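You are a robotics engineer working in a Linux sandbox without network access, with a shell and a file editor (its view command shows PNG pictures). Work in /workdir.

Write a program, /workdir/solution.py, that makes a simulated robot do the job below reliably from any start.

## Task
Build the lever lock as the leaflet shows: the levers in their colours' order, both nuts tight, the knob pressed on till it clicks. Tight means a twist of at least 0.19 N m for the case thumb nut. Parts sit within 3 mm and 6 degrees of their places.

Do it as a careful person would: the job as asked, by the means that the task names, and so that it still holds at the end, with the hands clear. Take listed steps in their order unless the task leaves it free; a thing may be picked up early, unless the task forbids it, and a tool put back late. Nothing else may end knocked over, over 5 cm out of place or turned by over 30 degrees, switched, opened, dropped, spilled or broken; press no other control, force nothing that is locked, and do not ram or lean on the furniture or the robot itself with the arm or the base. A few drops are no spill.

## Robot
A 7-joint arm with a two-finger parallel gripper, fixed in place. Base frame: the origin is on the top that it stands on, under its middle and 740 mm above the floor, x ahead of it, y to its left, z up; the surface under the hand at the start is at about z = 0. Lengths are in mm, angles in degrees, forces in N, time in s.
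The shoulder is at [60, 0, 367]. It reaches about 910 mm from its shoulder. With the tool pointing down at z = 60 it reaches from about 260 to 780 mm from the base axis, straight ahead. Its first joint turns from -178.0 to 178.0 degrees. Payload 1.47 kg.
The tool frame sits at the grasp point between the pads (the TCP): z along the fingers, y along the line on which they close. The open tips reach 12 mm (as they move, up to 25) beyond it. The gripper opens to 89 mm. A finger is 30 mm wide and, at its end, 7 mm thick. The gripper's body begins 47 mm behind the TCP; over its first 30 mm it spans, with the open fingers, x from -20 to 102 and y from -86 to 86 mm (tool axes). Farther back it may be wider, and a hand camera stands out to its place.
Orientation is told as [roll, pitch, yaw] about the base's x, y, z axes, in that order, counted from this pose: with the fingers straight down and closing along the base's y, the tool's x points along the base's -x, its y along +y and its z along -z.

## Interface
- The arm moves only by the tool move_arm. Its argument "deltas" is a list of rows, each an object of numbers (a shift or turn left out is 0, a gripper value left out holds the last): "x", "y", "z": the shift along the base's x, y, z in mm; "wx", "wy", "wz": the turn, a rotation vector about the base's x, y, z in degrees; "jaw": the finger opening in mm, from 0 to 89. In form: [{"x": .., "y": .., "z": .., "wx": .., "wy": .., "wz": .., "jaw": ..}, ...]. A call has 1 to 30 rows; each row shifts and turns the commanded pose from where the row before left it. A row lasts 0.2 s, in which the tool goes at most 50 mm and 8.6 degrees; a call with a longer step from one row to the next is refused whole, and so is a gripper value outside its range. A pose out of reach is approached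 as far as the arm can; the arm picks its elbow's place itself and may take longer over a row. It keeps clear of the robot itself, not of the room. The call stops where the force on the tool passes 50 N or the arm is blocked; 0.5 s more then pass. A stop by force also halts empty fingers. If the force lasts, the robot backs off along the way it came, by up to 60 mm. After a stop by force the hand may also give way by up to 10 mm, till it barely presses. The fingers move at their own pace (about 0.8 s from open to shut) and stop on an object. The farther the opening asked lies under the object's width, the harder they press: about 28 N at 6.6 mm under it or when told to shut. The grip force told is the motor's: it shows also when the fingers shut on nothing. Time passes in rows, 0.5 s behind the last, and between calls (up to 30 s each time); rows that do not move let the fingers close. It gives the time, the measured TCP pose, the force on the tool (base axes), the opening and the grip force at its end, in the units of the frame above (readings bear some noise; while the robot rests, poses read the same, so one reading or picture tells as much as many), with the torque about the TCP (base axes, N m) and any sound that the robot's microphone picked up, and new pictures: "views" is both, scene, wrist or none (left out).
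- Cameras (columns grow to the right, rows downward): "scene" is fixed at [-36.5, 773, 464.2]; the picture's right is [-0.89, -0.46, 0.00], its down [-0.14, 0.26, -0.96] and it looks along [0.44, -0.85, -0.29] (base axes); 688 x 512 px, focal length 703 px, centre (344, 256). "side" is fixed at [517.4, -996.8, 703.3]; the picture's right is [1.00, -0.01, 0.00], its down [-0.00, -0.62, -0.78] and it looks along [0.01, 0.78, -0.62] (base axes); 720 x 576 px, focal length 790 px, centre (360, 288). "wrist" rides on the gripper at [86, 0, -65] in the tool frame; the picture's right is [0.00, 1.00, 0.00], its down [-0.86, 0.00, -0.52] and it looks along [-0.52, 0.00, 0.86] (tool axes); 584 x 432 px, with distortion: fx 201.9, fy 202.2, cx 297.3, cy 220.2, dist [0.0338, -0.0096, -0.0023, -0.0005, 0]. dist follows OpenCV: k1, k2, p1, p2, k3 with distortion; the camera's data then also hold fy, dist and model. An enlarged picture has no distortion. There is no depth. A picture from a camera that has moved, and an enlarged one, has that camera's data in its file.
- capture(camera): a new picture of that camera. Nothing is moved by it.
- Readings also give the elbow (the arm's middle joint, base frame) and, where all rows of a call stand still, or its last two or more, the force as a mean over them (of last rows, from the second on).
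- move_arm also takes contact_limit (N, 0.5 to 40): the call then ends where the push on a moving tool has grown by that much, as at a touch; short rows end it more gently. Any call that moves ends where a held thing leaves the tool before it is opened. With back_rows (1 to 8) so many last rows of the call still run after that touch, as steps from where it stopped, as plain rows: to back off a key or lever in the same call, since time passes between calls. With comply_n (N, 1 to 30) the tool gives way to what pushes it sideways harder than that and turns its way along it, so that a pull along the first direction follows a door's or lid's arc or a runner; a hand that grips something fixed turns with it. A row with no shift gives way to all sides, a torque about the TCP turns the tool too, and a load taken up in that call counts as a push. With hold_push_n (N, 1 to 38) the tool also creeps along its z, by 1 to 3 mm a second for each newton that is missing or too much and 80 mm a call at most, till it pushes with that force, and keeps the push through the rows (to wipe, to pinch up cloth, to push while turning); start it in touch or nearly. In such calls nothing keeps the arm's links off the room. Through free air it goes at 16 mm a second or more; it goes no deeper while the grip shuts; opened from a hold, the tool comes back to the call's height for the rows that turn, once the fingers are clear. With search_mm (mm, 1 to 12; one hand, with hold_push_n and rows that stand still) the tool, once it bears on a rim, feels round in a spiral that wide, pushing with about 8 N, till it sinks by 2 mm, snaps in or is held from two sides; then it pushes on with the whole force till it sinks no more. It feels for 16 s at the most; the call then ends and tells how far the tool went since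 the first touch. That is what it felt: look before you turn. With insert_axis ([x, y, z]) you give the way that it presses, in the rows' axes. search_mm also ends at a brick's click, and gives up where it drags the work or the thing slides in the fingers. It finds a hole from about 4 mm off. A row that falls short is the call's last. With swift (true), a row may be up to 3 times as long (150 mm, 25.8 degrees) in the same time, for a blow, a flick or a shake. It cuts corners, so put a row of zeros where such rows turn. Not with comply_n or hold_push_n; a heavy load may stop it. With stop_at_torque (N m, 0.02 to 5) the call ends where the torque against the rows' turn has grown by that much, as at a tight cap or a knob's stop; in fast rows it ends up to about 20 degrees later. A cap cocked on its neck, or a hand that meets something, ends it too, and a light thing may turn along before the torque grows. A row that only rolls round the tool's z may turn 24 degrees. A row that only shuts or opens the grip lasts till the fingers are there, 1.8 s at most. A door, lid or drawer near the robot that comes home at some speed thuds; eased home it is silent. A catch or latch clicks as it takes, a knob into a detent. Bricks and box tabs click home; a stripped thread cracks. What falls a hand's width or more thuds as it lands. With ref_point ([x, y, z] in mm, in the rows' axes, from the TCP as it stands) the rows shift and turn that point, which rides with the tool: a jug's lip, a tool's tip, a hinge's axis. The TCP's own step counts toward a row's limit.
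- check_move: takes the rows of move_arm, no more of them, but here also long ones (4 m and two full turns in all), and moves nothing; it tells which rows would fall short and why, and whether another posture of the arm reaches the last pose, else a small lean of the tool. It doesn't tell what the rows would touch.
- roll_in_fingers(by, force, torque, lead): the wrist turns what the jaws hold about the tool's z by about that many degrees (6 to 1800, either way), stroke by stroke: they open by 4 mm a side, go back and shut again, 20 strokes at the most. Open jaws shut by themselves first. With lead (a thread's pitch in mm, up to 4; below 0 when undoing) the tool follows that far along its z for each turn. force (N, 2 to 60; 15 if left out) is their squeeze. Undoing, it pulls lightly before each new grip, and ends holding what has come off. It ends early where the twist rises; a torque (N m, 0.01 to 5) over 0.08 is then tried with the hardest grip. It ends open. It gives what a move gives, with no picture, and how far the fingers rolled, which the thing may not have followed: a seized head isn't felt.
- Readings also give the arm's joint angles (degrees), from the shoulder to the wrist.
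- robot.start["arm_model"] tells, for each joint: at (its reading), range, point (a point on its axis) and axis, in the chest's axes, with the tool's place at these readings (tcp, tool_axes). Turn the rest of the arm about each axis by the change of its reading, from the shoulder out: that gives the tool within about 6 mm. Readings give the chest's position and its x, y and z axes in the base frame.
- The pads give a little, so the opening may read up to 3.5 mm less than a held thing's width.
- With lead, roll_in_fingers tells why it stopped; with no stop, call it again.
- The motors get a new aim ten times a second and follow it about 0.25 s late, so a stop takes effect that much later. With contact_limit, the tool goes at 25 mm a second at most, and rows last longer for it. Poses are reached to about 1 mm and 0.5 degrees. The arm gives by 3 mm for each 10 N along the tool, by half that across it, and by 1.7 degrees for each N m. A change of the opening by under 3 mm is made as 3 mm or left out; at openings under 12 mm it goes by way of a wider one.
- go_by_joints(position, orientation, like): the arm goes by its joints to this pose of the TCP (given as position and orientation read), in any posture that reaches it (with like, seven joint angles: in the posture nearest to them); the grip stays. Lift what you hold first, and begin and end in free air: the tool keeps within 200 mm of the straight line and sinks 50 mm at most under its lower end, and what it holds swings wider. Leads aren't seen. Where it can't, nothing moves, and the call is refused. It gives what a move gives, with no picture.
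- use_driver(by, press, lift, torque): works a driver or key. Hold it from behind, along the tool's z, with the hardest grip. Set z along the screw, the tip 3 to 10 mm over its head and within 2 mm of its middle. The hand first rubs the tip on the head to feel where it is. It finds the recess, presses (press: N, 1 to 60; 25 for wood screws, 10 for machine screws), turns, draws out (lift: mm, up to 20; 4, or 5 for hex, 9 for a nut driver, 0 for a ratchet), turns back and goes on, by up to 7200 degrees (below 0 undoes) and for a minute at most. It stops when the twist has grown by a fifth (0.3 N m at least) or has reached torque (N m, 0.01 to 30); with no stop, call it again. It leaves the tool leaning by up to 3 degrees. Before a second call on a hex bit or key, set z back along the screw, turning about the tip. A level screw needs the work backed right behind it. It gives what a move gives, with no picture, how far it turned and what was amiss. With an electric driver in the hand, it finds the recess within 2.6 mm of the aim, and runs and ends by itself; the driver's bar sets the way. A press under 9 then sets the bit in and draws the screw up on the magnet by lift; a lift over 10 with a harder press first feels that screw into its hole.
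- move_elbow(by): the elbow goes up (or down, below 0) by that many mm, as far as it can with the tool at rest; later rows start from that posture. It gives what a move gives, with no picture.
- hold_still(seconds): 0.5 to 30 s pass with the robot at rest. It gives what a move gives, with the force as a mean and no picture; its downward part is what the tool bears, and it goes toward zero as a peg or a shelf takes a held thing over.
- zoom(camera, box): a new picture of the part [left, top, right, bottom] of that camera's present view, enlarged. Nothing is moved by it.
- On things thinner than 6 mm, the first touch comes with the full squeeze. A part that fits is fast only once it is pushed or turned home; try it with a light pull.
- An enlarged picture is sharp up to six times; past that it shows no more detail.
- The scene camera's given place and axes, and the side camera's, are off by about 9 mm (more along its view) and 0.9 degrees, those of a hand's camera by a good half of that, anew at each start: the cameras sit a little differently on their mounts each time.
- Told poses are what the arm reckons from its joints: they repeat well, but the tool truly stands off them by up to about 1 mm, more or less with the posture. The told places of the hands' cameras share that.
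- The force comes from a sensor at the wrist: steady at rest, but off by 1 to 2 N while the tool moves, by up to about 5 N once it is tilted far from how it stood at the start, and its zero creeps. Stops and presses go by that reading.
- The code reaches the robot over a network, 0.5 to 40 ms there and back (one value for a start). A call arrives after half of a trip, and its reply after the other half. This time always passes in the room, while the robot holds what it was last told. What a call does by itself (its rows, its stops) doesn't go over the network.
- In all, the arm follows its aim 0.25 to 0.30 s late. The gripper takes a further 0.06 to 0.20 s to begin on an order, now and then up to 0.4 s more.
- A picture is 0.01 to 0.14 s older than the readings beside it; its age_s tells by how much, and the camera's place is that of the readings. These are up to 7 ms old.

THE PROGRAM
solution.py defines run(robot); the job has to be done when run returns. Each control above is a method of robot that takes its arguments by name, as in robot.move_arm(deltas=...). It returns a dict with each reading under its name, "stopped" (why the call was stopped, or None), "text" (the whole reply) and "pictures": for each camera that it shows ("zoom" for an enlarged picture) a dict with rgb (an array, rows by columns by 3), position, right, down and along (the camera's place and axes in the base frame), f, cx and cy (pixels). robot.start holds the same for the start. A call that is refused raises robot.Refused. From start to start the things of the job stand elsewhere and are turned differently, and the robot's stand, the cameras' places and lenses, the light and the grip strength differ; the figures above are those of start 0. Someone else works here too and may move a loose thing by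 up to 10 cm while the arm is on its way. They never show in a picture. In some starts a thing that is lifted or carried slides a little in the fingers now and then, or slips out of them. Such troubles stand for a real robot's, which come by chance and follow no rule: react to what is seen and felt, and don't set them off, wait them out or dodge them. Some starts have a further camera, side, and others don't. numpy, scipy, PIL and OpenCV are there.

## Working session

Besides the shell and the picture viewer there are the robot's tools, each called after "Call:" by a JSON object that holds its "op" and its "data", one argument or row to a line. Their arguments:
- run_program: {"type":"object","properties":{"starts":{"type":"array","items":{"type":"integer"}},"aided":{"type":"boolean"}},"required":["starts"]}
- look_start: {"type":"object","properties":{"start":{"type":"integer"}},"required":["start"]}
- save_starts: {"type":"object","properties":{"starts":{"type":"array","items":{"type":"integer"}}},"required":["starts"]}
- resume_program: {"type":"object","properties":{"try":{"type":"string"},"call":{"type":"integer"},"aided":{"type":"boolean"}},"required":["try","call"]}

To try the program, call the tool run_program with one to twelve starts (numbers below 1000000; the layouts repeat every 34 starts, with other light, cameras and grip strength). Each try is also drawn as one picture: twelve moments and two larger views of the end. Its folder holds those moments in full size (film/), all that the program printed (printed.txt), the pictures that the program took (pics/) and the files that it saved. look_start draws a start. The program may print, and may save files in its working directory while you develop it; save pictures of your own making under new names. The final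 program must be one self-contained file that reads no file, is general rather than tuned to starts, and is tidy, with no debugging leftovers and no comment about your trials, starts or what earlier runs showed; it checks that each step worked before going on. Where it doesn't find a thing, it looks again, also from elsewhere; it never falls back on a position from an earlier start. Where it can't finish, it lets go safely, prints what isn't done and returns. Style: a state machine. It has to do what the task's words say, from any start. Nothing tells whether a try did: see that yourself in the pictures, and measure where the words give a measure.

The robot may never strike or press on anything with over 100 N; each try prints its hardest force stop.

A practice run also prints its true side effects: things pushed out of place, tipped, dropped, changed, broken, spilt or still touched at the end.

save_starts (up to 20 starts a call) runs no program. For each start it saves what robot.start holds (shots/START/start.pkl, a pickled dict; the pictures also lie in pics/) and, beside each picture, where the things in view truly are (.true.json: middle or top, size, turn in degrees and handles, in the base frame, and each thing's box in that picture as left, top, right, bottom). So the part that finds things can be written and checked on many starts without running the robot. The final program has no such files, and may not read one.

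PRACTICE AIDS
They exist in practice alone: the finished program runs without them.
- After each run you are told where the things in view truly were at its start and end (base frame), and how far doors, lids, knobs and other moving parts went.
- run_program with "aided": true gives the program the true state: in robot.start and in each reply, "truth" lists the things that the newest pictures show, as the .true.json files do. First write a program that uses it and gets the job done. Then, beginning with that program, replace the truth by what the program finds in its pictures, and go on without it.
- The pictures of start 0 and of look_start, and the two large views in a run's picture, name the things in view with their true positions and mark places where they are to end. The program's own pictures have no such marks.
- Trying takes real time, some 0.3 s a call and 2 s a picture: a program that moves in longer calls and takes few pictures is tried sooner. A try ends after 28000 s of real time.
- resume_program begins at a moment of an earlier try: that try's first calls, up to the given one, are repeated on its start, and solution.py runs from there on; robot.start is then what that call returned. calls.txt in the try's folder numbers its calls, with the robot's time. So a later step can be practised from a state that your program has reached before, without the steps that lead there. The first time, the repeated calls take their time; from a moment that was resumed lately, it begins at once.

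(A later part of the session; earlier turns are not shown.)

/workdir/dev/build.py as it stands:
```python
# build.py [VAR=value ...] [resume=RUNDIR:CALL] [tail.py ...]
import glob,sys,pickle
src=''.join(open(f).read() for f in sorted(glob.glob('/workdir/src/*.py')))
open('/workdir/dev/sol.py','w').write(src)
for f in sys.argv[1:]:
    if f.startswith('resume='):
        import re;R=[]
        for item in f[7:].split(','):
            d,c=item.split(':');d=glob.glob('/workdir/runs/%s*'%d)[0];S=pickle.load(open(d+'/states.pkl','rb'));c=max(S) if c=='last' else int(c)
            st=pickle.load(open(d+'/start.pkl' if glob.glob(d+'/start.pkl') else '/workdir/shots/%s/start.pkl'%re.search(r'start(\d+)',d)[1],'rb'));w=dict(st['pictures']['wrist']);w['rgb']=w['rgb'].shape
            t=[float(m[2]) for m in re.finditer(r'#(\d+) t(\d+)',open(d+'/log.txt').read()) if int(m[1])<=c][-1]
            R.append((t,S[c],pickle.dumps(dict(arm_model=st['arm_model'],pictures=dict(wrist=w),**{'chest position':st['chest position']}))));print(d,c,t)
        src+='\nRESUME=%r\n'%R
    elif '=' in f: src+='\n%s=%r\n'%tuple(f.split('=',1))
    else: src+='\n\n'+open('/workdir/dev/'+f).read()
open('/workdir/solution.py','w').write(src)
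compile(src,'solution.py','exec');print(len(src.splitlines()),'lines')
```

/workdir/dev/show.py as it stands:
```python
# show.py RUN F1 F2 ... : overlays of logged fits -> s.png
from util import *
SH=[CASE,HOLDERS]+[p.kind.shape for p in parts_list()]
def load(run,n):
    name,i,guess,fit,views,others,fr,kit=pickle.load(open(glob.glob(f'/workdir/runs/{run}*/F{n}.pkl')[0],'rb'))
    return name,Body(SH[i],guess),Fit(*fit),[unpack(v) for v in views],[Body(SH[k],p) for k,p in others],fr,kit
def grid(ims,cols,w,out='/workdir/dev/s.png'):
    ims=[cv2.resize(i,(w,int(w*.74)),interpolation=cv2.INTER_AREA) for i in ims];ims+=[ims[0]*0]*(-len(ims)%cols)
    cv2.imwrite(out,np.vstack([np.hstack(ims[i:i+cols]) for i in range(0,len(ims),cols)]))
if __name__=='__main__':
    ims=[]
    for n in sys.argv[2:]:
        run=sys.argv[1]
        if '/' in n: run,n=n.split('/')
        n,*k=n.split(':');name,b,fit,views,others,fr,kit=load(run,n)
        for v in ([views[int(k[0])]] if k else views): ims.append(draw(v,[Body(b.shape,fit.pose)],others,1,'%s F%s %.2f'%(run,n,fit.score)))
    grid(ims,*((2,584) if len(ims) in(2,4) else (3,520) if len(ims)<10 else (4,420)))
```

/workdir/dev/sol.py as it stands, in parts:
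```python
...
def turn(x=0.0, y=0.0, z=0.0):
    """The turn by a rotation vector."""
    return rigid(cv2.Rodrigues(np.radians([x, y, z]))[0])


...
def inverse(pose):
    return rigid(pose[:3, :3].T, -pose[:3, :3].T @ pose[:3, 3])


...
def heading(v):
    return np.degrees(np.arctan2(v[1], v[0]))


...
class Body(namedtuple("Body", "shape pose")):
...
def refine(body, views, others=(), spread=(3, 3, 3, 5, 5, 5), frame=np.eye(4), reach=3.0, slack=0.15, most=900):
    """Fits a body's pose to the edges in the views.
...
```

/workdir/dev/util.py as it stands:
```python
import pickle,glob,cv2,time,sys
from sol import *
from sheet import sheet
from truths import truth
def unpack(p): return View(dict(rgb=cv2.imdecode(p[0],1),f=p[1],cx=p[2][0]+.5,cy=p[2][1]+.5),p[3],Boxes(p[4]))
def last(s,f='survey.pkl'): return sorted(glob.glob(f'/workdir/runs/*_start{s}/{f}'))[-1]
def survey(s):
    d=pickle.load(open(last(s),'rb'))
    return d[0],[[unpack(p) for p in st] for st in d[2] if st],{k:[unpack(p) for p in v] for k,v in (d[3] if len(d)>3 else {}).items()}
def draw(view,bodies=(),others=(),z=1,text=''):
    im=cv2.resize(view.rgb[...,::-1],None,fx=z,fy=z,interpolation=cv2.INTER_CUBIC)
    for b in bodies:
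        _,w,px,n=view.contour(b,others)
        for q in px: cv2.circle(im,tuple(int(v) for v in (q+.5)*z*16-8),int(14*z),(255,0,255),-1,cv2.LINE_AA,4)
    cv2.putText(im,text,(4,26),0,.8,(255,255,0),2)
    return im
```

```bash
cd /workdir && cat dev/L dev/S dev/D; cat dev/t_log.py 2>/dev/null || find . -name t_log.py | head; dev/S 041 | head -120
```

```text
#!/bin/bash
# L RUN : fits, plans and failures ; L RUN a b : everything between two calls
f=$(ls -d /workdir/runs/$1*|head -1)/log.txt
if [ -z "$2" ]; then grep -E '^  (F[0-9]|plan|kit|case|DROP|true|sight)|^!!|== (survey|finish)|Trace|Error' $f | sed 's/best_fit //; s/fit_in_//; s/score //; s/moved //' | cut -c1-150
else awk -v a=$2 -v b=$3 '/^    #/{n=substr($1,2)+0} /^==/{n=$(NF-4)} n>=a&&n<=b' $f | sed 's/move_a //; s/contact=/c=/;s/^ *//' | cut -c1-${4:-170}; fi
#!/usr/bin/env python3
# S RUN : per part: looks(e) picks(p) insertion tries(i) surveys(S) table(T) failures(!), lowest scores
import sys,glob,re
for d in sorted(glob.glob('/workdir/runs/%s*'%sys.argv[1])):
    out={};cur='-';real=0
    try: L=open(d+'/log.txt').read().splitlines()
    except: continue
    for l in L:
        m=re.match(r'== (\w+) (.*) call (\d+) real (\d+)',l)
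        if m:
            st,p,c,real=m.groups()
            if st!='next_part': cur=p.replace(' lever','').replace(' bolt','')[:6]
            out[cur]=out.get(cur,'')+{'survey':'S','inspect':'e','pick':'p','park':'P','set_down':'T','tighten':'t','press':'k'}.get(st,'')
        elif l.startswith('  kit moved'): out[cur]+='i'
        elif l.startswith('!!'): out[cur]+='!%s '%c
        elif l.startswith('Traceback'): out[cur]+='CRASH'
    print(d.split('/')[-1],'real',real,' '.join('%s:%s'%(k,v) for k,v in out.items() if v not in('epi','S','','epit','epik') ))
#!/bin/bash
# D RUN part [n] : the story of one part after its drop
dev/L $1 | awk -v p="$2" '$0~"DROP "p{f=1} f' | grep -v "^  kit\|survey" | awk -v p="$2" '!/^  sight/ || $0~"sight "p' | head -${3:-24} | cut -c1-135
# ---- development tail: logs states and calls, saves overlays and resumable states
import pickle,time,traceback,os
STOP=globals().get('STOP');RESUME=globals().get('RESUME');LOG=open('log.txt','w');CALLS=[0];JOB=[None]
def log(*a): print(*a,file=LOG,flush=True)
def r1(v,n=1): return str(np.round(np.asarray(v,float),n).tolist()).replace(', ',' ')
def pack(v): return (cv2.imencode('.jpg',v.rgb,[1,97])[1],v.f,v.centre,v.pose,v.screens.items)
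class Spy:
    def __init__(s,r):
        s.r=r;s.start=r.start;s.Refused=r.Refused
        if RESUME:
            now=r.hold_still(seconds=.5);_,s.state,d=min(RESUME,key=lambda x:abs(x[0]+1.5-now['time_s']));d=pickle.loads(d);d['pictures']['wrist']['rgb']=np.zeros(d['pictures']['wrist']['rgb'],np.uint8);s.start={**now,**d}
        pickle.dump({k:s.start[k] if k!='pictures' else dict(wrist=s.start[k]['wrist']) for k in('arm_model','pictures','chest position')},open('start.pkl','wb'))
    def __getattr__(s,n):
        def call(**k):
            CALLS[0]+=1;o=getattr(s.r,n)(**k)
            if n=='check_move':
                if 'every row is in reach' not in o['text']: log('    #%d CHECK'%CALLS[0],o['text'][:200])
            elif n!='zoom':
                j=JOB[0];d=k.get('deltas',[]);tot=[sum(r.get(a,0) for r in d) for a in 'xyz']
                p=undo(j.kit,o['position']) if j.kit is not None else o['position']
                log('    #%d t%.0f %s n%d d%s %s-> %s F%s M%s w%.1f'%(CALLS[0],o['time_s'],n[:6],len(d),r1(tot),''.join('%s=%s '%(a[:7],b) for a,b in k.items() if a not in('deltas','position','orientation','like')),r1(p),r1(o['ft_force']),r1(o['wrist_torque'],2),o['width'])+(' j'+r1(o['joint angles'],0).replace('.0','') if len(d)>5 or not d else ''),(o['stopped'] or '').replace('the force on the tool changed by as much as was asked','TOUCH'),*['%s:%s'%(a,b) for a,b in o.items() if a not in s.start and a not in('stopped','text','pictures','truth') and 'mean' not in a and 'joints allow' not in a])
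                for l in o['text'].split('\n'):
                    if any(w in l.lower() for w in('sound','heard','click','thud','crack','leant')): log('      SOUND',l[:150])
                if o['stopped'] and not os.path.exists('stop.txt'): open('stop.txt','w').write(o['text'])
            return o
        return call
FITS=[]
_mv=Arm.move
def mv(s,*p,**k):
    o=_mv(s,*p,**k);j=JOB[0]
    if o and p and j.kit is not None: log('      miss',r1((s.tool-p[-1])[:3,3]@j.kit[:3,:3]))
    return o
Arm.move=mv
def spy_fit(name):
    f=globals()[name]
    def g(*a,**k):
        o=f(*a,**k);j=JOB[0]
        if name=='best_fit':
            if a[5]>.25: return o
            body,views,others=Body(a[0].shape,a[1][0]),a[2],a[3]
        else: body,views,others=a[0],a[1] if isinstance(a[1],list) else [a[1]],a[2]
        fr=a[3] if name=='fit_in_hand' else j.kit
        d=step_between(body.pose,o.pose,body.shape.middle);d=np.r_[d[:3]@fr[:3,:3],d[3:]@fr[:3,:3]]
        log('  F%d %s %s score %.2f seen %d moved %s at %s tilt %.1f'%(len(FITS),name,j.part and j.part.name,o.score,o.seen,r1(d),r1(apply(inverse(j.kit)@o.pose,body.shape.middle)),angle_between(o.pose[:3,2],EZ)))
        shapes=[CASE,HOLDERS]+[p.kind.shape for p in j.parts]
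        pickle.dump((name,shapes.index(body.shape),body.pose,o,[pack(v) for v in views],[(shapes.index(b.shape),b.pose) for b in others],fr,j.kit) if 0 else (name,shapes.index(body.shape),body.pose,tuple(o),[pack(v) for v in views],[(shapes.index(b.shape),b.pose) for b in others],fr,j.kit),open('F%d.pkl'%len(FITS),'wb'));FITS.append(1)
        return o
    globals()[name]=g
for n in('best_fit','fit_in_hand','fit_in_seat'): spy_fit(n)
_ck=Worker.kit_near
def ck(s,p):
    k=s.kit;o=_ck(s,p);log('  kit moved',r1((apply(o,undo(k,p))-p)@k[:3,:3],2),'(none)' if o is k else '');return o
Worker.kit_near=ck
_pc=pushed_case
def pushed_case(kit,st,others):
    t=time.time();o=_pc(kit,st,others);f=fit_case(kit,showing(st,Body(CASE,kit)),others)
    log('  case %.2f seen %d %.1fs'%(f.score,f.seen,time.time()-t),'' if o is None else 'PUSHED '+r1(step_between(kit,o)));return o
_sp=sight_parts
SV=[]
def sight_parts(parts,stations,fixed,kit,area,th):
    o=_sp(parts,stations,fixed,kit,area,th);shapes=[CASE,HOLDERS]+[p.kind.shape for p in JOB[0].parts];pickle.dump((kit,([p.name for p in parts],[(shapes.index(b.shape),b.pose) for b in fixed],area,th),[[pack(v) for v in s] for s in stations]),open('survey%d.pkl'%len(SV),'wb'));log('  V%d'%len(SV));SV.append(1)
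    for k in dict.fromkeys(p.kind for p in parts): log('  sight',[p.name for p in parts if p.kind is k][0],' '.join('%.2f@%d,%d'%(f.score,*undo(kit,Body(k.shape,f.pose).middle)[:2]) for kk,f in o if kk is k)[:150])
    return o
def run(robot):
    robot=Spy(robot);job=JOB[0]=Job(robot);state=job.start;states={};t0=time.time();trail=[]
    if RESUME:
        CALLS[0],job.kit,job.arm.mount,P,job.surveys=pickle.loads(robot.state);state=job.next_part;CALLS[0]+=1
        for p,(q,d) in zip(job.parts,P): p.pose,p.done,p.fast=q,d,d
        job.arm.chain.kit=job.kit
        for p in job.parts:
            if p.pose is None and not p.done and globals().get('LOST'): p.lost_at=apply(job.kit,(*dict(eval(LOST))[CALLS[0]-1],20))
    while state:
        n=state.__name__
        if n=='next_part':
            states[CALLS[0]]=pickle.dumps((CALLS[0],job.kit,job.arm.mount,[(p.pose,p.done) for p in job.parts],job.surveys));pickle.dump(states,open('states.pkl','wb'))
            if RESUME and STOP=='1' and job.part and job.part.done or STOP and any(p.done and p.name==STOP for p in job.parts): state=job.finish;continue
        log('==',n,job.part and job.part.name,'call',CALLS[0],'real %d'%(time.time()-t0),'mem',__import__('resource').getrusage(0).ru_maxrss//1024)
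        if n=='approach':
            pl=job.plan;a,b=polar(job.part.pose@pl.grip),polar(pl.target@pl.grip)
            log('  plan %s cost %.1f w%d/%d tip %s pick r%d roll %d lean %d,%d  end r%d roll %d lean %d,%d tilt %d'%('seat' if pl.seating else 'TABLE',pl.cost,pl.width,pl.opening,r1(apply(pl.grip,(0,0,tip_reach(pl.width)))),*a[[1,3,4,5]],*b[[1,3,4,5]],angle_between(pl.target[:3,2],EZ)))
        if n=='report':
            k=job.kit;print('kit',r1(k[:3,3]),round(heading(k[:3,0]),1)) if k is not None else 0
        try: state=state()
        except (Failure,robot.Refused) as f:
            log('!! FAILURE',f);state=job.after(f)
        except Exception: log(traceback.format_exc());print(traceback.format_exc()[-600:]);break
041_start40 real 2075 follow:epTepTepii latch:ep!390 epi second:ep!619 epit key:epie
041_start42 real 2325 red:ep!135 epi follow:epiiiiiiiiiiiiiiiiiiiiii!313 PTepi keep:epTepi cover:epiii spindl:epii
041_start61 real 2321 dead:epii follow:epTepTepi curtai:epii keep:ep!413 epi spindl:epiiiiiiiiiiiiiiiiiiiiii!732 PTepi key:epii
041_start62 real 2181 keep:eeepi first :epTepTepit second:epiiitt
041_start66 real 1958 cover:epiii
041_start67 real 2068 curtai:eeepi keep:Sepi
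041_start88 real 1872 curtai:epii latch:epii keep:epii cover:epiii
041_start92 real 1941 
```

```bash
cd /workdir && grep -n "follower" runs/041_start42/log.txt | head -60; ls runs/041_start42 | head -30
```

```text
46:  sight follower 0.59@220,-75
385:== inspect follower call 297 real 625 mem 353
390:  F32 best_fit follower score 0.65 seen 294 moved [0.1 0.0 0.4 0.0 0.0 0.2] at [221.0 -75.1 25.3] tilt 0.0
391:== choose_grip follower call 303 real 630 mem 353
392:== approach follower call 303 real 631 mem 353
396:== pick follower call 306 real 634 mem 353
402:== lift follower call 309 real 637 mem 353
405:  F33 fit_in_hand follower score 0.69 seen 91 moved [-0.1 0.3 -0.0 0.2 -0.1 -0.2] at [221.6 -74.8 36.7] tilt 0.1
406:== carry follower call 311 real 639 mem 353
409:== insert follower call 313 real 643 mem 353
410:  F34 fit_in_hand follower score 0.65 seen 90 moved [0.2 -0.1 0.4 -0.2 1.0 0.6] at [-43.2 26.2 84.5] tilt 1.1
414:  F35 fit_in_hand follower score 0.70 seen 90 moved [-0.1 -0.2 0.1 0.1 0.2 1.3] at [-41.8 25.8 62.9] tilt 0.0
423:  F36 fit_in_hand follower score 0.68 seen 90 moved [-0.1 -0.1 0.2 0.1 0.2 1.2] at [-41.8 26.0 63.6] tilt 0.1
436:  F37 fit_in_hand follower score 0.67 seen 89 moved [-0.1 -0.2 0.1 -0.0 0.1 0.9] at [-42.2 26.2 62.9] tilt 0.2
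449:  F38 fit_in_hand follower score 0.69 seen 89 moved [-0.1 -0.2 0.1 0.1 0.1 1.1] at [-41.6 25.6 63.3] tilt 0.4
458:  F39 fit_in_hand follower score 0.67 seen 89 moved [-0.2 -0.2 -0.0 0.1 -0.0 1.3] at [-41.8 25.7 62.7] tilt 0.3
471:  F40 fit_in_hand follower score 0.70 seen 89 moved [-0.3 -0.2 -0.0 0.0 0.0 1.3] at [-42.2 25.9 62.9] tilt 0.5
482:  F41 fit_in_hand follower score 0.68 seen 90 moved [-0.1 -0.2 0.1 -0.0 -0.2 1.6] at [-42.2 26.0 62.6] tilt 0.5
495:  F42 fit_in_hand follower score 0.69 seen 88 moved [-0.2 -0.2 0.0 -0.0 -0.2 1.2] at [-42.6 25.8 62.6] tilt 0.4
508:  F43 fit_in_hand follower score 0.63 seen 91 moved [-0.2 -0.1 0.1 -0.1 -0.3 1.2] at [-42.2 27.2 62.7] tilt 0.2
519:  F44 fit_in_hand follower score 0.66 seen 91 moved [-0.2 -0.1 0.0 -0.1 -0.2 1.1] at [-42.5 26.6 62.9] tilt 0.2
532:  F45 fit_in_hand follower score 0.67 seen 90 moved [-0.2 -0.2 -0.0 -0.1 -0.2 0.9] at [-41.8 26.1 63.7] tilt 0.2
543:  F46 fit_in_hand follower score 0.67 seen 90 moved [-0.2 -0.2 -0.1 0.0 -0.3 1.9] at [-42.3 26.5 63.4] tilt 0.5
554:  F47 fit_in_hand follower score 0.70 seen 90 moved [-0.2 -0.2 -0.1 0.0 -0.4 1.6] at [-42.1 25.9 62.8] tilt 0.4
563:  F48 fit_in_hand follower score 0.69 seen 90 moved [-0.2 -0.2 -0.1 0.1 -0.6 1.6] at [-42.0 25.8 63.4] tilt 0.4
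572:  F49 fit_in_hand follower score 0.68 seen 90 moved [-0.2 -0.2 -0.1 0.0 -0.6 1.7] at [-42.4 25.9 63.2] tilt 0.4
585:  F50 fit_in_hand follower score 0.67 seen 90 moved [-0.2 -0.2 -0.0 0.1 -0.6 1.6] at [-41.9 26.2 62.8] tilt 0.3
598:  F51 fit_in_hand follower score 0.66 seen 91 moved [-0.3 -0.0 -0.1 -0.1 -0.7 1.2] at [-42.5 26.0 63.0] tilt 0.2
611:  F52 fit_in_hand follower score 0.66 seen 91 moved [-0.1 -0.0 -0.0 -0.1 -0.6 1.9] at [-42.4 25.8 63.1] tilt 0.1
624:  F53 fit_in_hand follower score 0.66 seen 91 moved [-0.2 -0.0 -0.0 -0.1 -0.7 1.2] at [-42.1 26.1 63.4] tilt 0.0
633:  F54 fit_in_hand follower score 0.66 seen 88 moved [-0.1 -0.2 -0.1 0.0 -0.7 1.8] at [-42.0 25.8 63.8] tilt 0.2
646:  F55 fit_in_hand follower score 0.67 seen 88 moved [-0.3 -0.1 -0.2 -0.1 -0.7 1.6] at [-41.8 26.5 63.3] tilt 0.5
655:  F56 fit_in_hand follower score 0.66 seen 88 moved [-0.3 -0.2 -0.2 -0.1 -0.7 1.2] at [-41.8 26.0 62.6] tilt 0.1
664:!! FAILURE the follower does not go into its seat
665:== recover follower call 474 real 965 mem 353
666:== park follower call 474 real 965 mem 353
671:== set_down follower call 477 real 976 mem 354
672:  F57 fit_in_hand follower score 0.70 seen 81 moved [-0.2 0.4 0.1 -0.0 0.4 3.3] at [199.7 -90.4 70.8] tilt 0.6
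676:== release follower call 480 real 985 mem 354
682:== next_part follower call 483 real 989 mem 354
683:== inspect follower call 483 real 989 mem 354
688:  F58 best_fit follower score 0.62 seen 267 moved [-0.4 1.2 -0.3 0.1 0.3 -6.1] at [200.0 -88.8 25.2] tilt 0.1
689:== choose_grip follower call 489 real 997 mem 354
690:== approach follower call 489 real 998 mem 354
694:== pick follower call 492 real 1003 mem 354
700:== lift follower call 495 real 1008 mem 354
703:  F59 fit_in_hand follower score 0.71 seen 106 moved [-0.2 0.2 0.0 -0.1 -0.0 0.6] at [200.0 -89.0 37.1] tilt 0.1
704:== carry follower call 497 real 1011 mem 354
707:== insert follower call 499 real 1017 mem 354
708:  F60 fit_in_hand follower score 0.74 seen 93 moved [0.6 -0.4 0.3 -0.0 0.0 -0.9] at [-42.2 26.2 84.4] tilt 0.2
712:  F61 fit_in_hand follower score 0.74 seen 90 moved [-0.0 -0.2 -0.1 0.1 0.1 -0.2] at [-41.3 25.7 62.8] tilt 0.2
717:== release follower call 506 real 1029 mem 354
723:== verify follower call 509 real 1036 mem 354
724:  F62 fit_in_seat follower score 0.73 seen 103 moved [-0.0 0.2 0.1 0.0 -0.0 -0.6] at [-42.0 26.2 46.6] tilt 0.1
725:== seated follower call 510 real 1037 mem 354
726:== next_part follower call 510 real 1037 mem 354
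F0.pkl
F1.pkl
F10.pkl
F100.pkl
F101.pkl
F102.pkl
F103.pkl
F104.pkl
F105.pkl
F106.pkl
F107.pkl
F108.pkl
F109.pkl
F11.pkl
F110.pkl
F111.pkl
F112.pkl
F113.pkl
F114.pkl
F12.pkl
F13.pkl
F14.pkl
F15.pkl
F16.pkl
F17.pkl
F18.pkl
F19.pkl
F2.pkl
F20.pkl
F21.pkl
```

```bash
cd /workdir && sed -n 385,470p runs/041_start42/log.txt | cut -c1-190; echo ......; sed -n 689,725p runs/041_start42/log.txt | cut -c1-190
```

```text
== inspect follower call 297 real 625 mem 353
    #299 t380 move_a n8 d[50.1 -134.6 -3.9] -> [164.0 -83.8 122.1] F[0.0 -0.2 -0.2] M[0.03 0.02 0.03] w88.7 j[-21 40 -17 97 16 45 -10] 
      miss [-0.3 -0.1 -0.4]
    #302 t386 move_a n24 d[27.2 -31.9 -15.2] -> [205.9 -86.9 105.9] F[-0.4 -0.3 0.0] M[0.02 -0.05 0.04] w88.7 j[-48 41 10 105 -17 17 -124] 
      miss [-0.1 0.3 -1.2]
  F32 best_fit follower score 0.65 seen 294 moved [0.1 0.0 0.4 0.0 0.0 0.2] at [221.0 -75.1 25.3] tilt 0.0
== choose_grip follower call 303 real 630 mem 353
== approach follower call 303 real 631 mem 353
  plan seat cost 1.0 w20/31 tip [-0.0 0.0 6.7] pick r651 roll -80 lean 0,0  end r432 roll -61 lean 0,0 tilt 0
    #305 t391 move_a n12 d[24.7 3.5 -23.2] -> [221.9 -67.1 82.7] F[0.1 -0.5 0.1] M[0.08 0.04 0.02] w30.4 j[-36 54 1 77 -1 49 -80] 
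      miss [0.9 0.0 -0.3]
== pick follower call 306 real 634 mem 353
    #307 t392 move_a n4 d[-0.4 0.4 -14.2] contact=4 -> [220.7 -68.0 69.0] F[0.2 -0.4 -0.1] M[0.05 0.05 0.02] w30.4 
      miss [-0.3 -0.9 0.3]
    #308 t395 move_a n12 d[0.6 0.2 -25.2] contact=3 -> [221.9 -66.6 43.7] F[0.1 -0.4 0.0] M[0.04 0.02 0.02] w30.4 j[-36 59 1 76 -1 46 -80] 
      miss [0.9 0.5 0.0]
    #309 t396 move_a n1 d[0.0 0.0 0.0] -> [222.0 -66.5 43.7] F[0.1 -0.2 0.2] M[0.05 0.02 0.03] w20.1 
== lift follower call 309 real 637 mem 353
    #310 t398 move_a n4 d[0.0 0.0 12.0] contact=25 -> [222.3 -66.1 55.2] F[0.0 -0.3 -1.0] M[0.04 0.01 0.03] w20.1 
      miss [0.6 0.7 -0.5]
  F33 fit_in_hand follower score 0.69 seen 91 moved [-0.1 0.3 -0.0 0.2 -0.1 -0.2] at [221.6 -74.8 36.7] tilt 0.1
== carry follower call 311 real 639 mem 353
    #313 t402 move_a n17 d[-115.6 257.4 47.5] -> [-42.4 34.7 103.4] F[0.0 -0.4 -0.7] M[0.05 0.0 0.02] w20.1 j[-19 18 2 137 -2 25 -60] 
      miss [-1.1 -0.0 0.4]
== insert follower call 313 real 643 mem 353
  F34 fit_in_hand follower score 0.65 seen 90 moved [0.2 -0.1 0.4 -0.2 1.0 0.6] at [-43.2 26.2 84.5] tilt 1.1
  case 0.48 seen 1186 0.3s 
    #316 t404 move_a n6 d[0.7 -0.5 -21.5] contact=4 -> [-40.9 34.7 81.7] F[0.1 -0.4 -0.6] M[0.06 0.03 0.02] w20.1 j[-17 22 1 136 -4 23 -58] 
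      miss [0.3 -0.0 -0.1]
  F35 fit_in_hand follower score 0.70 seen 90 moved [-0.1 -0.2 0.1 0.1 0.2 1.3] at [-41.8 25.8 62.9] tilt 0.0
  kit moved [0.28 0.28 0.2] 
    #319 t405 move_a n2 d[0.5 0.2 0.3] -> [-41.0 34.9 81.5] F[0.2 -0.4 -0.5] M[0.06 0.04 0.02] w20.1 
      miss [0.0 -0.3 -0.5]
    #320 t408 move_a n13 d[0.1 0.1 -17.3] contact=2.5 -> [-40.2 35.3 69.0] F[0.0 -0.6 -0.1] M[0.04 0.01 0.02] w20.1 j[-17 25 1 135 -4 21 -59] stopped in row 12: TOUCH; the commanded pose now
    #321 t410 move_a n5 d[0.0 0.0 12.8] contact=15 -> [-41.2 34.9 81.6] F[-0.1 -0.4 -0.8] M[0.06 0.01 0.02] w20.1 
      miss [-1.0 -0.4 -0.2]
    #322 t411 move_a n2 d[-0.3 0.3 0.2] contact=4 -> [-41.1 34.9 82.5] F[-0.2 -0.5 -0.9] M[0.06 -0.01 0.01] w20.1 
      miss [0.2 -0.0 0.7]
  F36 fit_in_hand follower score 0.68 seen 90 moved [-0.1 -0.1 0.2 0.1 0.2 1.2] at [-41.8 26.0 63.6] tilt 0.1
  kit moved [0.16 0.28 0.37] 
    #325 t412 move_a n2 d[0.2 0.4 0.2] -> [-41.1 34.9 82.5] F[0.0 -0.5 -1.0] M[0.07 0.02 0.01] w20.1 
      miss [0.3 -0.5 0.2]
    #326 t413 move_a n2 d[0.0 0.1 -0.1] -> [-41.8 35.6 82.0] F[0.1 -0.5 -0.8] M[0.08 0.02 0.01] w20.1 
      miss [-0.4 0.2 -0.3]
    #327 t414 move_a n2 d[0.0 -0.1 0.1] -> [-41.7 35.6 81.8] F[0.1 -0.5 -0.8] M[0.06 0.03 0.02] w20.1 
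      miss [-0.3 0.2 -0.5]
    #328 t417 move_a n13 d[0.0 -0.1 -17.3] contact=2.5 -> [-40.7 35.2 68.8] F[0.6 -0.8 0.5] M[0.02 0.01 0.04] w20.1 j[-17 25 1 135 -4 21 -59] stopped in row 12: TOUCH; the commanded pose now
    #329 t418 move_a n5 d[0.0 0.0 13.1] contact=15 -> [-41.5 35.3 82.1] F[0.0 -0.4 -1.0] M[0.06 0.02 0.01] w20.1 
      miss [-0.8 0.1 0.2]
    #330 t419 move_a n2 d[-0.4 -0.1 -0.1] contact=4 -> [-41.5 35.2 81.8] F[0.0 -0.4 -1.1] M[0.05 0.02 0.02] w20.1 
      miss [-0.2 0.3 -0.1]
  F37 fit_in_hand follower score 0.67 seen 89 moved [-0.1 -0.2 0.1 -0.0 0.1 0.9] at [-42.2 26.2 62.9] tilt 0.2
  kit moved [0.08 0.15 0.31] 
    #333 t420 move_a n2 d[0.7 -0.0 0.3] -> [-41.2 35.9 82.4] F[0.0 -0.2 -1.0] M[0.03 0.03 0.02] w20.1 
      miss [-0.4 0.4 0.2]
    #334 t421 move_a n2 d[-0.0 -0.2 -0.1] -> [-41.2 35.9 82.3] F[0.1 -0.3 -1.0] M[0.04 0.02 0.02] w20.1 
      miss [-0.4 0.4 0.1]
    #335 t422 move_a n2 d[-0.0 -0.1 -0.0] -> [-41.0 36.0 82.1] F[0.1 -0.4 -1.2] M[0.06 0.03 0.02] w20.1 
      miss [-0.2 0.6 -0.1]
    #336 t425 move_a n13 d[-0.1 -0.2 -17.5] contact=2.5 -> [-40.3 36.1 68.9] F[0.1 -0.6 0.2] M[0.07 0.03 0.02] w20.1 j[-17 25 1 135 -4 21 -59] stopped in row 11: TOUCH; the commanded pose no
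    #337 t426 move_a n5 d[0.0 0.0 13.0] contact=15 -> [-41.5 35.4 81.6] F[0.0 -0.4 -1.1] M[0.06 0.04 0.02] w20.1 
      miss [-1.2 -0.6 -0.3]
    #338 t428 move_a n2 d[-0.6 -0.4 0.2] contact=4 -> [-40.8 34.4 82.2] F[0.1 -0.5 -0.8] M[0.07 0.03 0.03] w20.1 
      miss [0.4 -0.5 0.3]
  F38 fit_in_hand follower score 0.69 seen 89 moved [-0.1 -0.2 0.1 0.1 0.1 1.1] at [-41.6 25.6 63.3] tilt 0.4
  kit moved [0.15 0.1 0.17] 
    #341 t429 move_a n2 d[-0.1 -0.1 -0.0] -> [-41.0 34.5 82.1] F[0.0 -0.4 -0.8] M[0.05 0.03 0.03] w20.1 
      miss [0.1 -0.1 0.1]
    #342 t431 move_a n13 d[0.0 0.0 -17.5] contact=2.5 -> [-40.6 34.9 68.9] F[0.3 -0.6 -0.1] M[0.05 0.03 0.03] w20.1 j[-18 24 1 136 -4 20 -59] stopped in row 11: TOUCH; the commanded pose now
    #343 t433 move_a n5 d[0.0 0.0 12.9] contact=15 -> [-41.1 34.7 81.7] F[0.0 -0.5 -1.0] M[0.07 0.03 0.01] w20.1 
      miss [-0.5 -0.2 -0.1]
    #344 t434 move_a n2 d[-0.3 0.4 0.0] contact=4 -> [-41.0 34.8 81.4] F[0.1 -0.7 -1.0] M[0.09 0.03 0.01] w20.1 
      miss [0.3 -0.1 -0.4]
  F39 fit_in_hand follower score 0.67 seen 89 moved [-0.2 -0.2 -0.0 0.1 -0.0 1.3] at [-41.8 25.7 62.7] tilt 0.3
  kit moved [0.03 0.22 0.18] 
    #347 t435 move_a n2 d[0.7 0.3 0.2] -> [-41.5 35.4 82.3] F[-0.1 -0.5 -0.9] M[0.06 0.01 0.02] w20.1 
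      miss [-0.6 -0.2 0.3]
    #348 t436 move_a n2 d[0.2 -0.1 -0.1] -> [-41.2 35.3 82.1] F[0.1 -0.3 -1.1] M[0.05 0.04 0.02] w20.1 
      miss [-0.3 -0.3 0.1]
    #349 t437 move_a n2 d[0.1 0.0 -0.0] -> [-41.3 35.4 82.1] F[0.0 -0.4 -0.9] M[0.06 0.03 0.02] w20.1 
      miss [-0.4 -0.3 0.1]
    #350 t440 move_a n13 d[0.1 -0.0 -17.5] contact=2.5 -> [-40.7 35.6 69.1] F[0.1 -0.5 0.3] M[0.07 0.03 0.03] w20.1 j[-18 25 2 135 -4 21 -60] stopped in row 11: TOUCH; the commanded pose now
    #351 t441 move_a n5 d[0.0 0.0 12.7] contact=15 -> [-40.8 35.2 82.0] F[0.0 -0.4 -1.0] M[0.05 0.04 0.02] w20.1 
      miss [-0.1 -0.4 0.2]
    #352 t442 move_a n2 d[-0.8 -0.0 -0.0] contact=4 -> [-41.5 34.9 81.7] F[-0.1 -0.5 -1.1] M[0.08 0.01 0.02] w20.1 
      miss [-0.3 -0.0 -0.1]
......
== choose_grip follower call 489 real 997 mem 354
== approach follower call 489 real 998 mem 354
  plan seat cost 1.0 w20/31 tip [-0.0 0.0 6.7] pick r635 roll 0 lean 0,0  end r432 roll -61 lean 0,0 tilt 0
    #491 t592 move_a n16 d[65.7 23.8 -35.1] -> [208.8 -87.3 84.1] F[-0.1 -0.7 -0.1] M[0.1 0.03 0.02] w30.7 j[-27 52 -14 83 15 47 -10] 
      miss [0.8 0.3 1.1]
== pick follower call 492 real 1003 mem 354
    #493 t594 move_a n5 d[-0.8 0.2 -15.1] contact=4 -> [208.2 -87.8 68.2] F[0.1 -0.4 -0.4] M[0.06 0.05 0.02] w30.7 
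      miss [0.3 -0.0 -0.5]
    #494 t596 move_a n11 d[-0.0 0.1 -24.9] contact=3 -> [208.1 -88.0 43.4] F[0.2 -0.5 -0.3] M[0.08 0.06 0.03] w30.7 j[-27 57 -13 81 16 44 -9] 
      miss [0.2 -0.2 -0.3]
    #495 t598 move_a n1 d[0.0 0.0 0.0] -> [208.0 -87.9 43.5] F[0.1 -0.4 -0.2] M[0.09 0.05 0.03] w20.1 
== lift follower call 495 real 1008 mem 354
    #496 t599 move_a n4 d[0.0 0.0 12.0] contact=25 -> [208.2 -87.8 55.4] F[0.0 -0.4 -1.0] M[0.07 0.03 0.03] w20.1 
      miss [0.3 0.0 -0.2]
  F59 fit_in_hand follower score 0.71 seen 106 moved [-0.2 0.2 0.0 -0.1 -0.0 0.6] at [200.0 -89.0 37.1] tilt 0.1
== carry follower call 497 real 1011 mem 354
    #499 t603 move_a n17 d[-91.2 262.9 47.0] -> [-41.9 33.9 103.0] F[0.1 -0.6 -0.9] M[0.11 0.04 0.02] w20.1 j[-19 18 2 136 -3 25 -60] 
      miss [0.2 -0.4 0.2]
== insert follower call 499 real 1017 mem 354
  F60 fit_in_hand follower score 0.74 seen 93 moved [0.6 -0.4 0.3 -0.0 0.0 -0.9] at [-42.2 26.2 84.4] tilt 0.2
  case 0.49 seen 1186 0.3s 
    #502 t605 move_a n6 d[-0.1 -0.8 -21.3] contact=4 -> [-40.7 33.4 81.3] F[0.1 -0.5 -0.9] M[0.09 0.04 0.03] w20.1 j[-19 22 2 136 -3 21 -59] 
      miss [0.9 -0.3 -0.3]
  F61 fit_in_hand follower score 0.74 seen 90 moved [-0.0 -0.2 -0.1 0.1 0.1 -0.2] at [-41.3 25.7 62.8] tilt 0.2
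  kit moved [0.01 0.26 0.18] 
    #505 t606 move_a n2 d[0.1 0.6 0.2] -> [-41.5 33.8 82.3] F[0.0 -0.5 -0.9] M[0.08 0.03 0.02] w20.1 
      miss [-0.2 -0.2 0.7]
    #506 t610 move_a n13 d[0.1 -0.0 -17.8] contact=2.5 -> [-41.6 33.9 65.3] F[0.0 -0.5 -0.2] M[0.08 0.01 0.01] w20.1 j[-18 25 2 136 -3 19 -58] stopped in row 13: TOUCH; the commanded pose no
== release follower call 506 real 1029 mem 354
    #507 t610 move_a n1 d[0.0 0.0 0.0] -> [-41.6 33.9 65.2] F[-0.1 -0.5 -0.5] M[0.06 0.0 0.02] w29.4 
    #508 t612 move_a n6 d[-0.1 0.1 25.0] contact=8 -> [-41.5 33.9 90.6] F[0.1 -0.4 -0.4] M[0.07 0.04 0.02] w29.4 j[-19 21 2 137 -3 23 -59] 
      miss [0.2 -0.1 0.3]
    #509 t614 move_a n3 d[0.0 0.0 25.0] -> [-41.6 34.2 115.4] F[0.0 -0.4 -0.7] M[0.08 0.02 0.03] w29.4 
      miss [-0.0 0.2 0.1]
== verify follower call 509 real 1036 mem 354
  F62 fit_in_seat follower score 0.73 seen 103 moved [-0.0 0.2 0.1 0.0 -0.0 -0.6] at [-42.0 26.2 46.6] tilt 0.1
== seated follower call 510 real 1037 mem 354
```

```bash
cd /workdir/dev && python3 show.py 041_start42 35 36 43 61 && echo done
```

```text
done
```

View /workdir/dev/s.png

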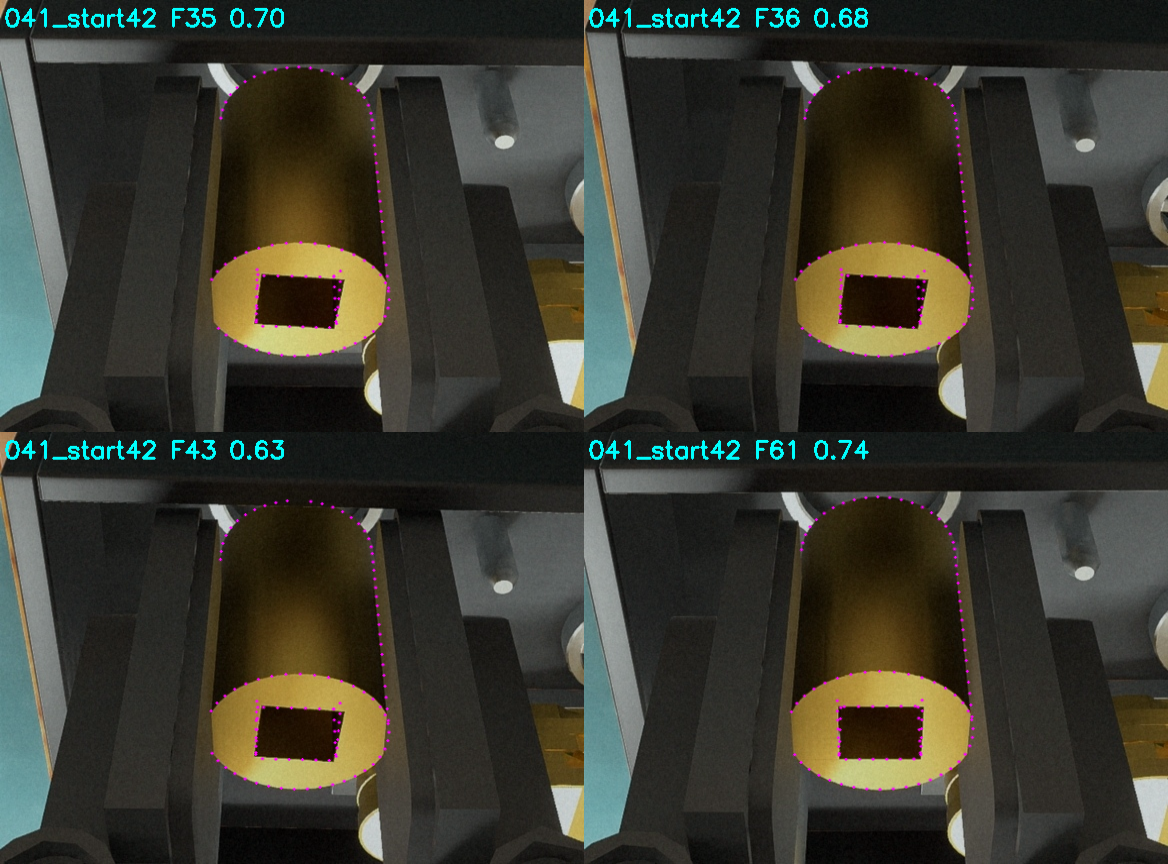

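```bash
cd /workdir && python3 dev/build.py t_log.py && cd dev && cat show.py | head -40 && grep -n "spindle" ../runs/041_start61/log.txt | grep " F" | cut -c1-150 | head -40
```

```text
2481 lines
# show.py RUN F1 F2 ... : overlays of logged fits -> s.png
from util import *
SH=[CASE,HOLDERS]+[p.kind.shape for p in parts_list()]
def load(run,n):
    name,i,guess,fit,views,others,fr,kit=pickle.load(open(glob.glob(f'/workdir/runs/{run}*/F{n}.pkl')[0],'rb'))
    return name,Body(SH[i],guess),Fit(*fit),[unpack(v) for v in views],[Body(SH[k],p) for k,p in others],fr,kit
def grid(ims,cols,w,out='/workdir/dev/s.png'):
    ims=[cv2.resize(i,(w,int(w*.74)),interpolation=cv2.INTER_AREA) for i in ims];ims+=[ims[0]*0]*(-len(ims)%cols)
    cv2.imwrite(out,np.vstack([np.hstack(ims[i:i+cols]) for i in range(0,len(ims),cols)]))
if __name__=='__main__':
    ims=[]
    for n in sys.argv[2:]:
        run=sys.argv[1]
        if '/' in n: run,n=n.split('/')
        n,*k=n.split(':');name,b,fit,views,others,fr,kit=load(run,n)
        for v in ([views[int(k[0])]] if k else views): ims.append(draw(v,[Body(b.shape,fit.pose)],others,1,'%s F%s %.2f'%(run,n,fit.score)))
    grid(ims,*((2,584) if len(ims) in(2,4) else (3,520) if len(ims)<10 else (4,420)))
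1135:  F75 best_fit spindle score 0.68 seen 152 moved [-0.3 0.2 0.2 -0.1 0.2 62.6] at [45.7 -120.2 41.2] tilt 0.1
1151:  F76 fit_in_hand spindle score 0.47 seen 94 moved [0.1 -0.1 0.2 0.6 -0.4 0.1] at [45.8 -119.3 72.4] tilt 0.7
1156:  F77 fit_in_hand spindle score 0.45 seen 81 moved [-0.0 -0.4 0.1 -0.1 -0.2 -0.0] at [-42.4 34.1 105.6] tilt 0.4
1160:  F78 fit_in_hand spindle score 0.43 seen 94 moved [-0.1 -0.1 0.0 -0.2 0.3 -0.5] at [-41.3 34.1 104.5] tilt 0.6
1173:  F79 fit_in_hand spindle score 0.45 seen 92 moved [-0.1 -0.3 -0.0 -0.1 0.3 -0.5] at [-42.5 34.1 105.0] tilt 0.2
1186:  F80 fit_in_hand spindle score 0.42 seen 95 moved [-0.0 -0.1 0.0 -0.0 0.4 -0.0] at [-42.0 34.4 104.3] tilt 0.5
1199:  F81 fit_in_hand spindle score 0.43 seen 93 moved [-0.1 -0.2 0.0 -0.0 0.2 -0.0] at [-42.2 33.5 104.5] tilt 0.3
1208:  F82 fit_in_hand spindle score 0.44 seen 92 moved [-0.0 -0.3 0.0 0.0 0.1 -0.3] at [-41.6 33.8 105.0] tilt 0.4
1219:  F83 fit_in_hand spindle score 0.44 seen 92 moved [-0.2 -0.2 -0.0 0.0 0.1 -0.4] at [-42.3 33.9 105.2] tilt 0.4
1228:  F84 fit_in_hand spindle score 0.41 seen 92 moved [0.1 -0.3 0.1 0.0 0.3 -0.0] at [-42.1 34.6 104.3] tilt 0.5
1241:  F85 fit_in_hand spindle score 0.44 seen 91 moved [0.0 -0.4 0.1 0.0 0.1 -0.4] at [-42.0 33.8 105.5] tilt 0.4
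1254:  F86 fit_in_hand spindle score 0.42 seen 92 moved [-0.0 -0.3 0.0 0.1 0.2 -0.3] at [-41.7 33.6 104.9] tilt 0.3
1263:  F87 fit_in_hand spindle score 0.41 seen 92 moved [0.0 -0.5 0.0 0.1 0.7 -0.0] at [-41.8 34.0 105.3] tilt 0.9
1276:  F88 fit_in_hand spindle score 0.43 seen 94 moved [-0.1 -0.2 -0.0 0.1 0.5 -0.2] at [-42.0 33.7 104.7] tilt 0.3
1287:  F89 fit_in_hand spindle score 0.41 seen 93 moved [-0.0 -0.3 0.0 0.0 0.5 -0.3] at [-41.6 33.6 104.2] tilt 0.3
1296:  F90 fit_in_hand spindle score 0.43 seen 93 moved [-0.1 -0.2 0.0 -0.1 0.5 0.1] at [-42.2 34.0 105.2] tilt 0.5
1309:  F91 fit_in_hand spindle score 0.42 seen 93 moved [-0.1 -0.2 -0.0 -0.0 0.4 -0.2] at [-42.0 33.6 104.4] tilt 0.5
1322:  F92 fit_in_hand spindle score 0.42 seen 94 moved [-0.1 -0.3 -0.0 0.0 0.6 -0.3] at [-42.5 33.8 104.3] tilt 0.6
1331:  F93 fit_in_hand spindle score 0.42 seen 95 moved [-0.0 -0.1 0.0 0.0 0.6 -0.2] at [-41.4 34.2 104.6] tilt 0.1
1344:  F94 fit_in_hand spindle score 0.41 seen 93 moved [0.0 -0.2 0.0 -0.0 0.4 0.1] at [-42.1 33.7 104.5] tilt 0.3
1357:  F95 fit_in_hand spindle score 0.42 seen 92 moved [0.1 -0.3 0.1 0.1 0.7 -0.0] at [-42.0 33.4 104.7] tilt 0.4
1370:  F96 fit_in_hand spindle score 0.42 seen 92 moved [0.0 -0.3 0.0 0.1 0.7 -0.0] at [-42.3 33.3 105.4] tilt 0.1
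1379:  F97 fit_in_hand spindle score 0.41 seen 93 moved [-0.0 -0.3 0.0 0.1 0.7 -0.1] at [-41.9 33.4 104.5] tilt 0.1
1388:  F98 fit_in_hand spindle score 0.42 seen 94 moved [-0.1 -0.2 -0.0 0.1 0.7 -0.5] at [-42.1 33.5 104.7] tilt 0.5
1397:  F99 fit_in_hand spindle score 0.42 seen 91 moved [0.1 -0.4 0.1 0.1 0.7 0.1] at [-42.9 33.7 105.1] tilt 0.0
1406:!! FAILURE the spindle does not go into its seat
1414:  F100 fit_in_hand spindle score 0.40 seen 84 moved [0.3 0.6 0.1 0.5 0.5 -0.0] at [130.1 -231.0 87.4] tilt 0.5
1430:  F101 best_fit spindle score 0.59 seen 191 moved [0.0 -0.9 0.1 0.0 -0.3 30.6] at [130.9 -231.2 29.8] tilt 0.1
1445:  F102 fit_in_hand spindle score 0.65 seen 94 moved [-0.3 0.1 -0.1 0.2 -0.1 1.2] at [129.8 -231.7 42.1] tilt 0.2
1450:  F103 fit_in_hand spindle score 0.64 seen 85 moved [0.1 -0.3 0.1 -0.1 0.0 0.4] at [-42.7 34.3 105.6] tilt 0.1
1454:  F104 fit_in_hand spindle score 0.62 seen 82 moved [-0.6 0.2 0.2 -0.0 0.2 -0.1] at [-41.7 33.7 104.1] tilt 0.3
1467:  F105 fit_in_seat spindle score 0.70 seen 73 moved [0.4 -0.4 0.0 0.0 -0.0 -0.7] at [-41.6 33.6 62.5] tilt 0.1
```

```bash
cd /workdir/dev && cat > y1.py <<'E'
from show import *
def scan(run,n,angles):
    name,b,fit,views,others,fr,kit=load(run,n)
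    out=[]
    for a in angles:
        f=refine(Body(b.shape,b.pose@turn(z=a)),views,others,(0.4,0.5,0.3,1,1,0.2),fr,1.4)
        out.append('%d:%.2f'%(a,f.score))
    print(run,n,'%.2f'%fit.score,' '.join(out))
    out=[]
    for a in angles[::3]:
        f=refine(Body(b.shape,b.pose@turn(z=a)),views,others,(0.4,0.5,0.3,1,1,8),fr,1.4)
        out.append('%d>%.1f:%.2f'%(a,heading((inverse(b.pose)@f.pose)[:3,0]),f.score))
    print('     ',' '.join(out))
for n in (33,34,35,43,59,61): scan('041_start42',n,range(-15,16,2))
for n in (76,78,102,104): scan('041_start61',n,range(-45,46,5))
E
python3 y1.py; python3 show.py 041_start61 75 76 104
```

```text
041_start42 33 0.69 -15:0.52 -13:0.54 -11:0.57 -9:0.57 -7:0.59 -5:0.61 -3:0.65 -1:0.67 1:0.68 3:0.65 5:0.63 7:0.59 9:0.57 11:0.57 13:0.54 15:0.53
      -15>-13.8:0.53 -9>-2.8:0.63 -3>-0.3:0.67 3>0.9:0.68 9>1.7:0.67 15>8.8:0.58
041_start42 34 0.65 -15:0.58 -13:0.61 -11:0.63 -9:0.67 -7:0.67 -5:0.67 -3:0.67 -1:0.65 1:0.64 3:0.62 5:0.58 7:0.56 9:0.55 11:0.56 13:0.54 15:0.51
      -15>-9.4:0.65 -9>-6.6:0.67 -3>-3.7:0.67 3>0.5:0.64 9>2.8:0.61 15>10.9:0.56
041_start42 35 0.70 -15:0.60 -13:0.62 -11:0.66 -9:0.69 -7:0.70 -5:0.70 -3:0.71 -1:0.70 1:0.66 3:0.65 5:0.62 7:0.61 9:0.59 11:0.58 13:0.58 15:0.57
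      -15>-9.6:0.66 -9>-5.7:0.70 -3>-4.0:0.71 3>-0.7:0.69 9>3.2:0.64 15>12.4:0.58
041_start42 43 0.63 -15:0.56 -13:0.58 -11:0.61 -9:0.63 -7:0.67 -5:0.65 -3:0.66 -1:0.62 1:0.61 3:0.58 5:0.57 7:0.54 9:0.53 11:0.53 13:0.51 15:0.49
      -15>-10.0:0.61 -9>-6.5:0.66 -3>-4.5:0.66 3>-0.7:0.63 9>2.4:0.59 15>15.0:0.53
041_start42 59 0.71 -15:0.56 -13:0.58 -11:0.60 -9:0.62 -7:0.62 -5:0.65 -3:0.69 -1:0.71 1:0.70 3:0.68 5:0.65 7:0.65 9:0.62 11:0.60 13:0.58 15:0.57
      -15>-15.4:0.56 -9>-4.0:0.66 -3>-0.6:0.71 3>-0.0:0.71 9>1.0:0.69 15>10.8:0.61
041_start42 61 0.74 -15:0.57 -13:0.59 -11:0.61 -9:0.63 -7:0.64 -5:0.68 -3:0.71 -1:0.74 1:0.73 3:0.70 5:0.68 7:0.65 9:0.64 11:0.61 13:0.60 15:0.59
      -15>-8.4:0.64 -9>-1.6:0.72 -3>-0.2:0.74 3>1.1:0.73 9>2.8:0.72 15>13.9:0.60
041_start61 76 0.47 -45:0.57 -40:0.52 -35:0.51 -30:0.53 -25:0.55 -20:0.48 -15:0.49 -10:0.48 -5:0.46 0:0.47 5:0.48 10:0.49 15:0.51 20:0.57 25:0.67 30:0.67 35:0.59 40:0.53 45:0.57
      -45>-56.5:0.60 -30>-26.4:0.56 -15>-25.8:0.55 0>1.5:0.48 15>26.6:0.68 30>27.0:0.69 45>33.9:0.59
041_start61 78 0.43 -45:0.41 -40:0.44 -35:0.38 -30:0.50 -25:0.50 -20:0.42 -15:0.44 -10:0.42 -5:0.42 0:0.43 5:0.45 10:0.45 15:0.46 20:0.52 25:0.56 30:0.67 35:0.51 40:0.47 45:0.40
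      -45>-60.3:0.55 -30>-27.3:0.52 -15>-27.1:0.47 0>8.5:0.45 15>27.9:0.61 30>28.4:0.63 45>29.0:0.62
041_start61 102 0.65 -45:0.50 -40:0.46 -35:0.44 -30:0.45 -25:0.44 -20:0.51 -15:0.56 -10:0.54 -5:0.59 0:0.64 5:0.58 10:0.54 15:0.53 20:0.52 25:0.50 30:0.46 35:0.42 40:0.42 45:0.49
      -45>-56.6:0.48 -30>-16.3:0.56 -15>-2.4:0.63 0>-1.7:0.64 15>13.7:0.54 30>19.7:0.53 45>33.9:0.48
041_start61 104 0.62 -45:0.46 -40:0.50 -35:0.43 -30:0.31 -25:0.40 -20:0.43 -15:0.46 -10:0.46 -5:0.51 0:0.56 5:0.51 10:0.49 15:0.48 20:0.47 25:0.45 30:0.41 35:0.41 40:0.42 45:0.45
      -45>-68.3:0.50 -30>-15.3:0.46 -15>-1.7:0.56 0>-0.6:0.55 15>3.8:0.49 30>20.4:0.48 45>21.7:0.47
```

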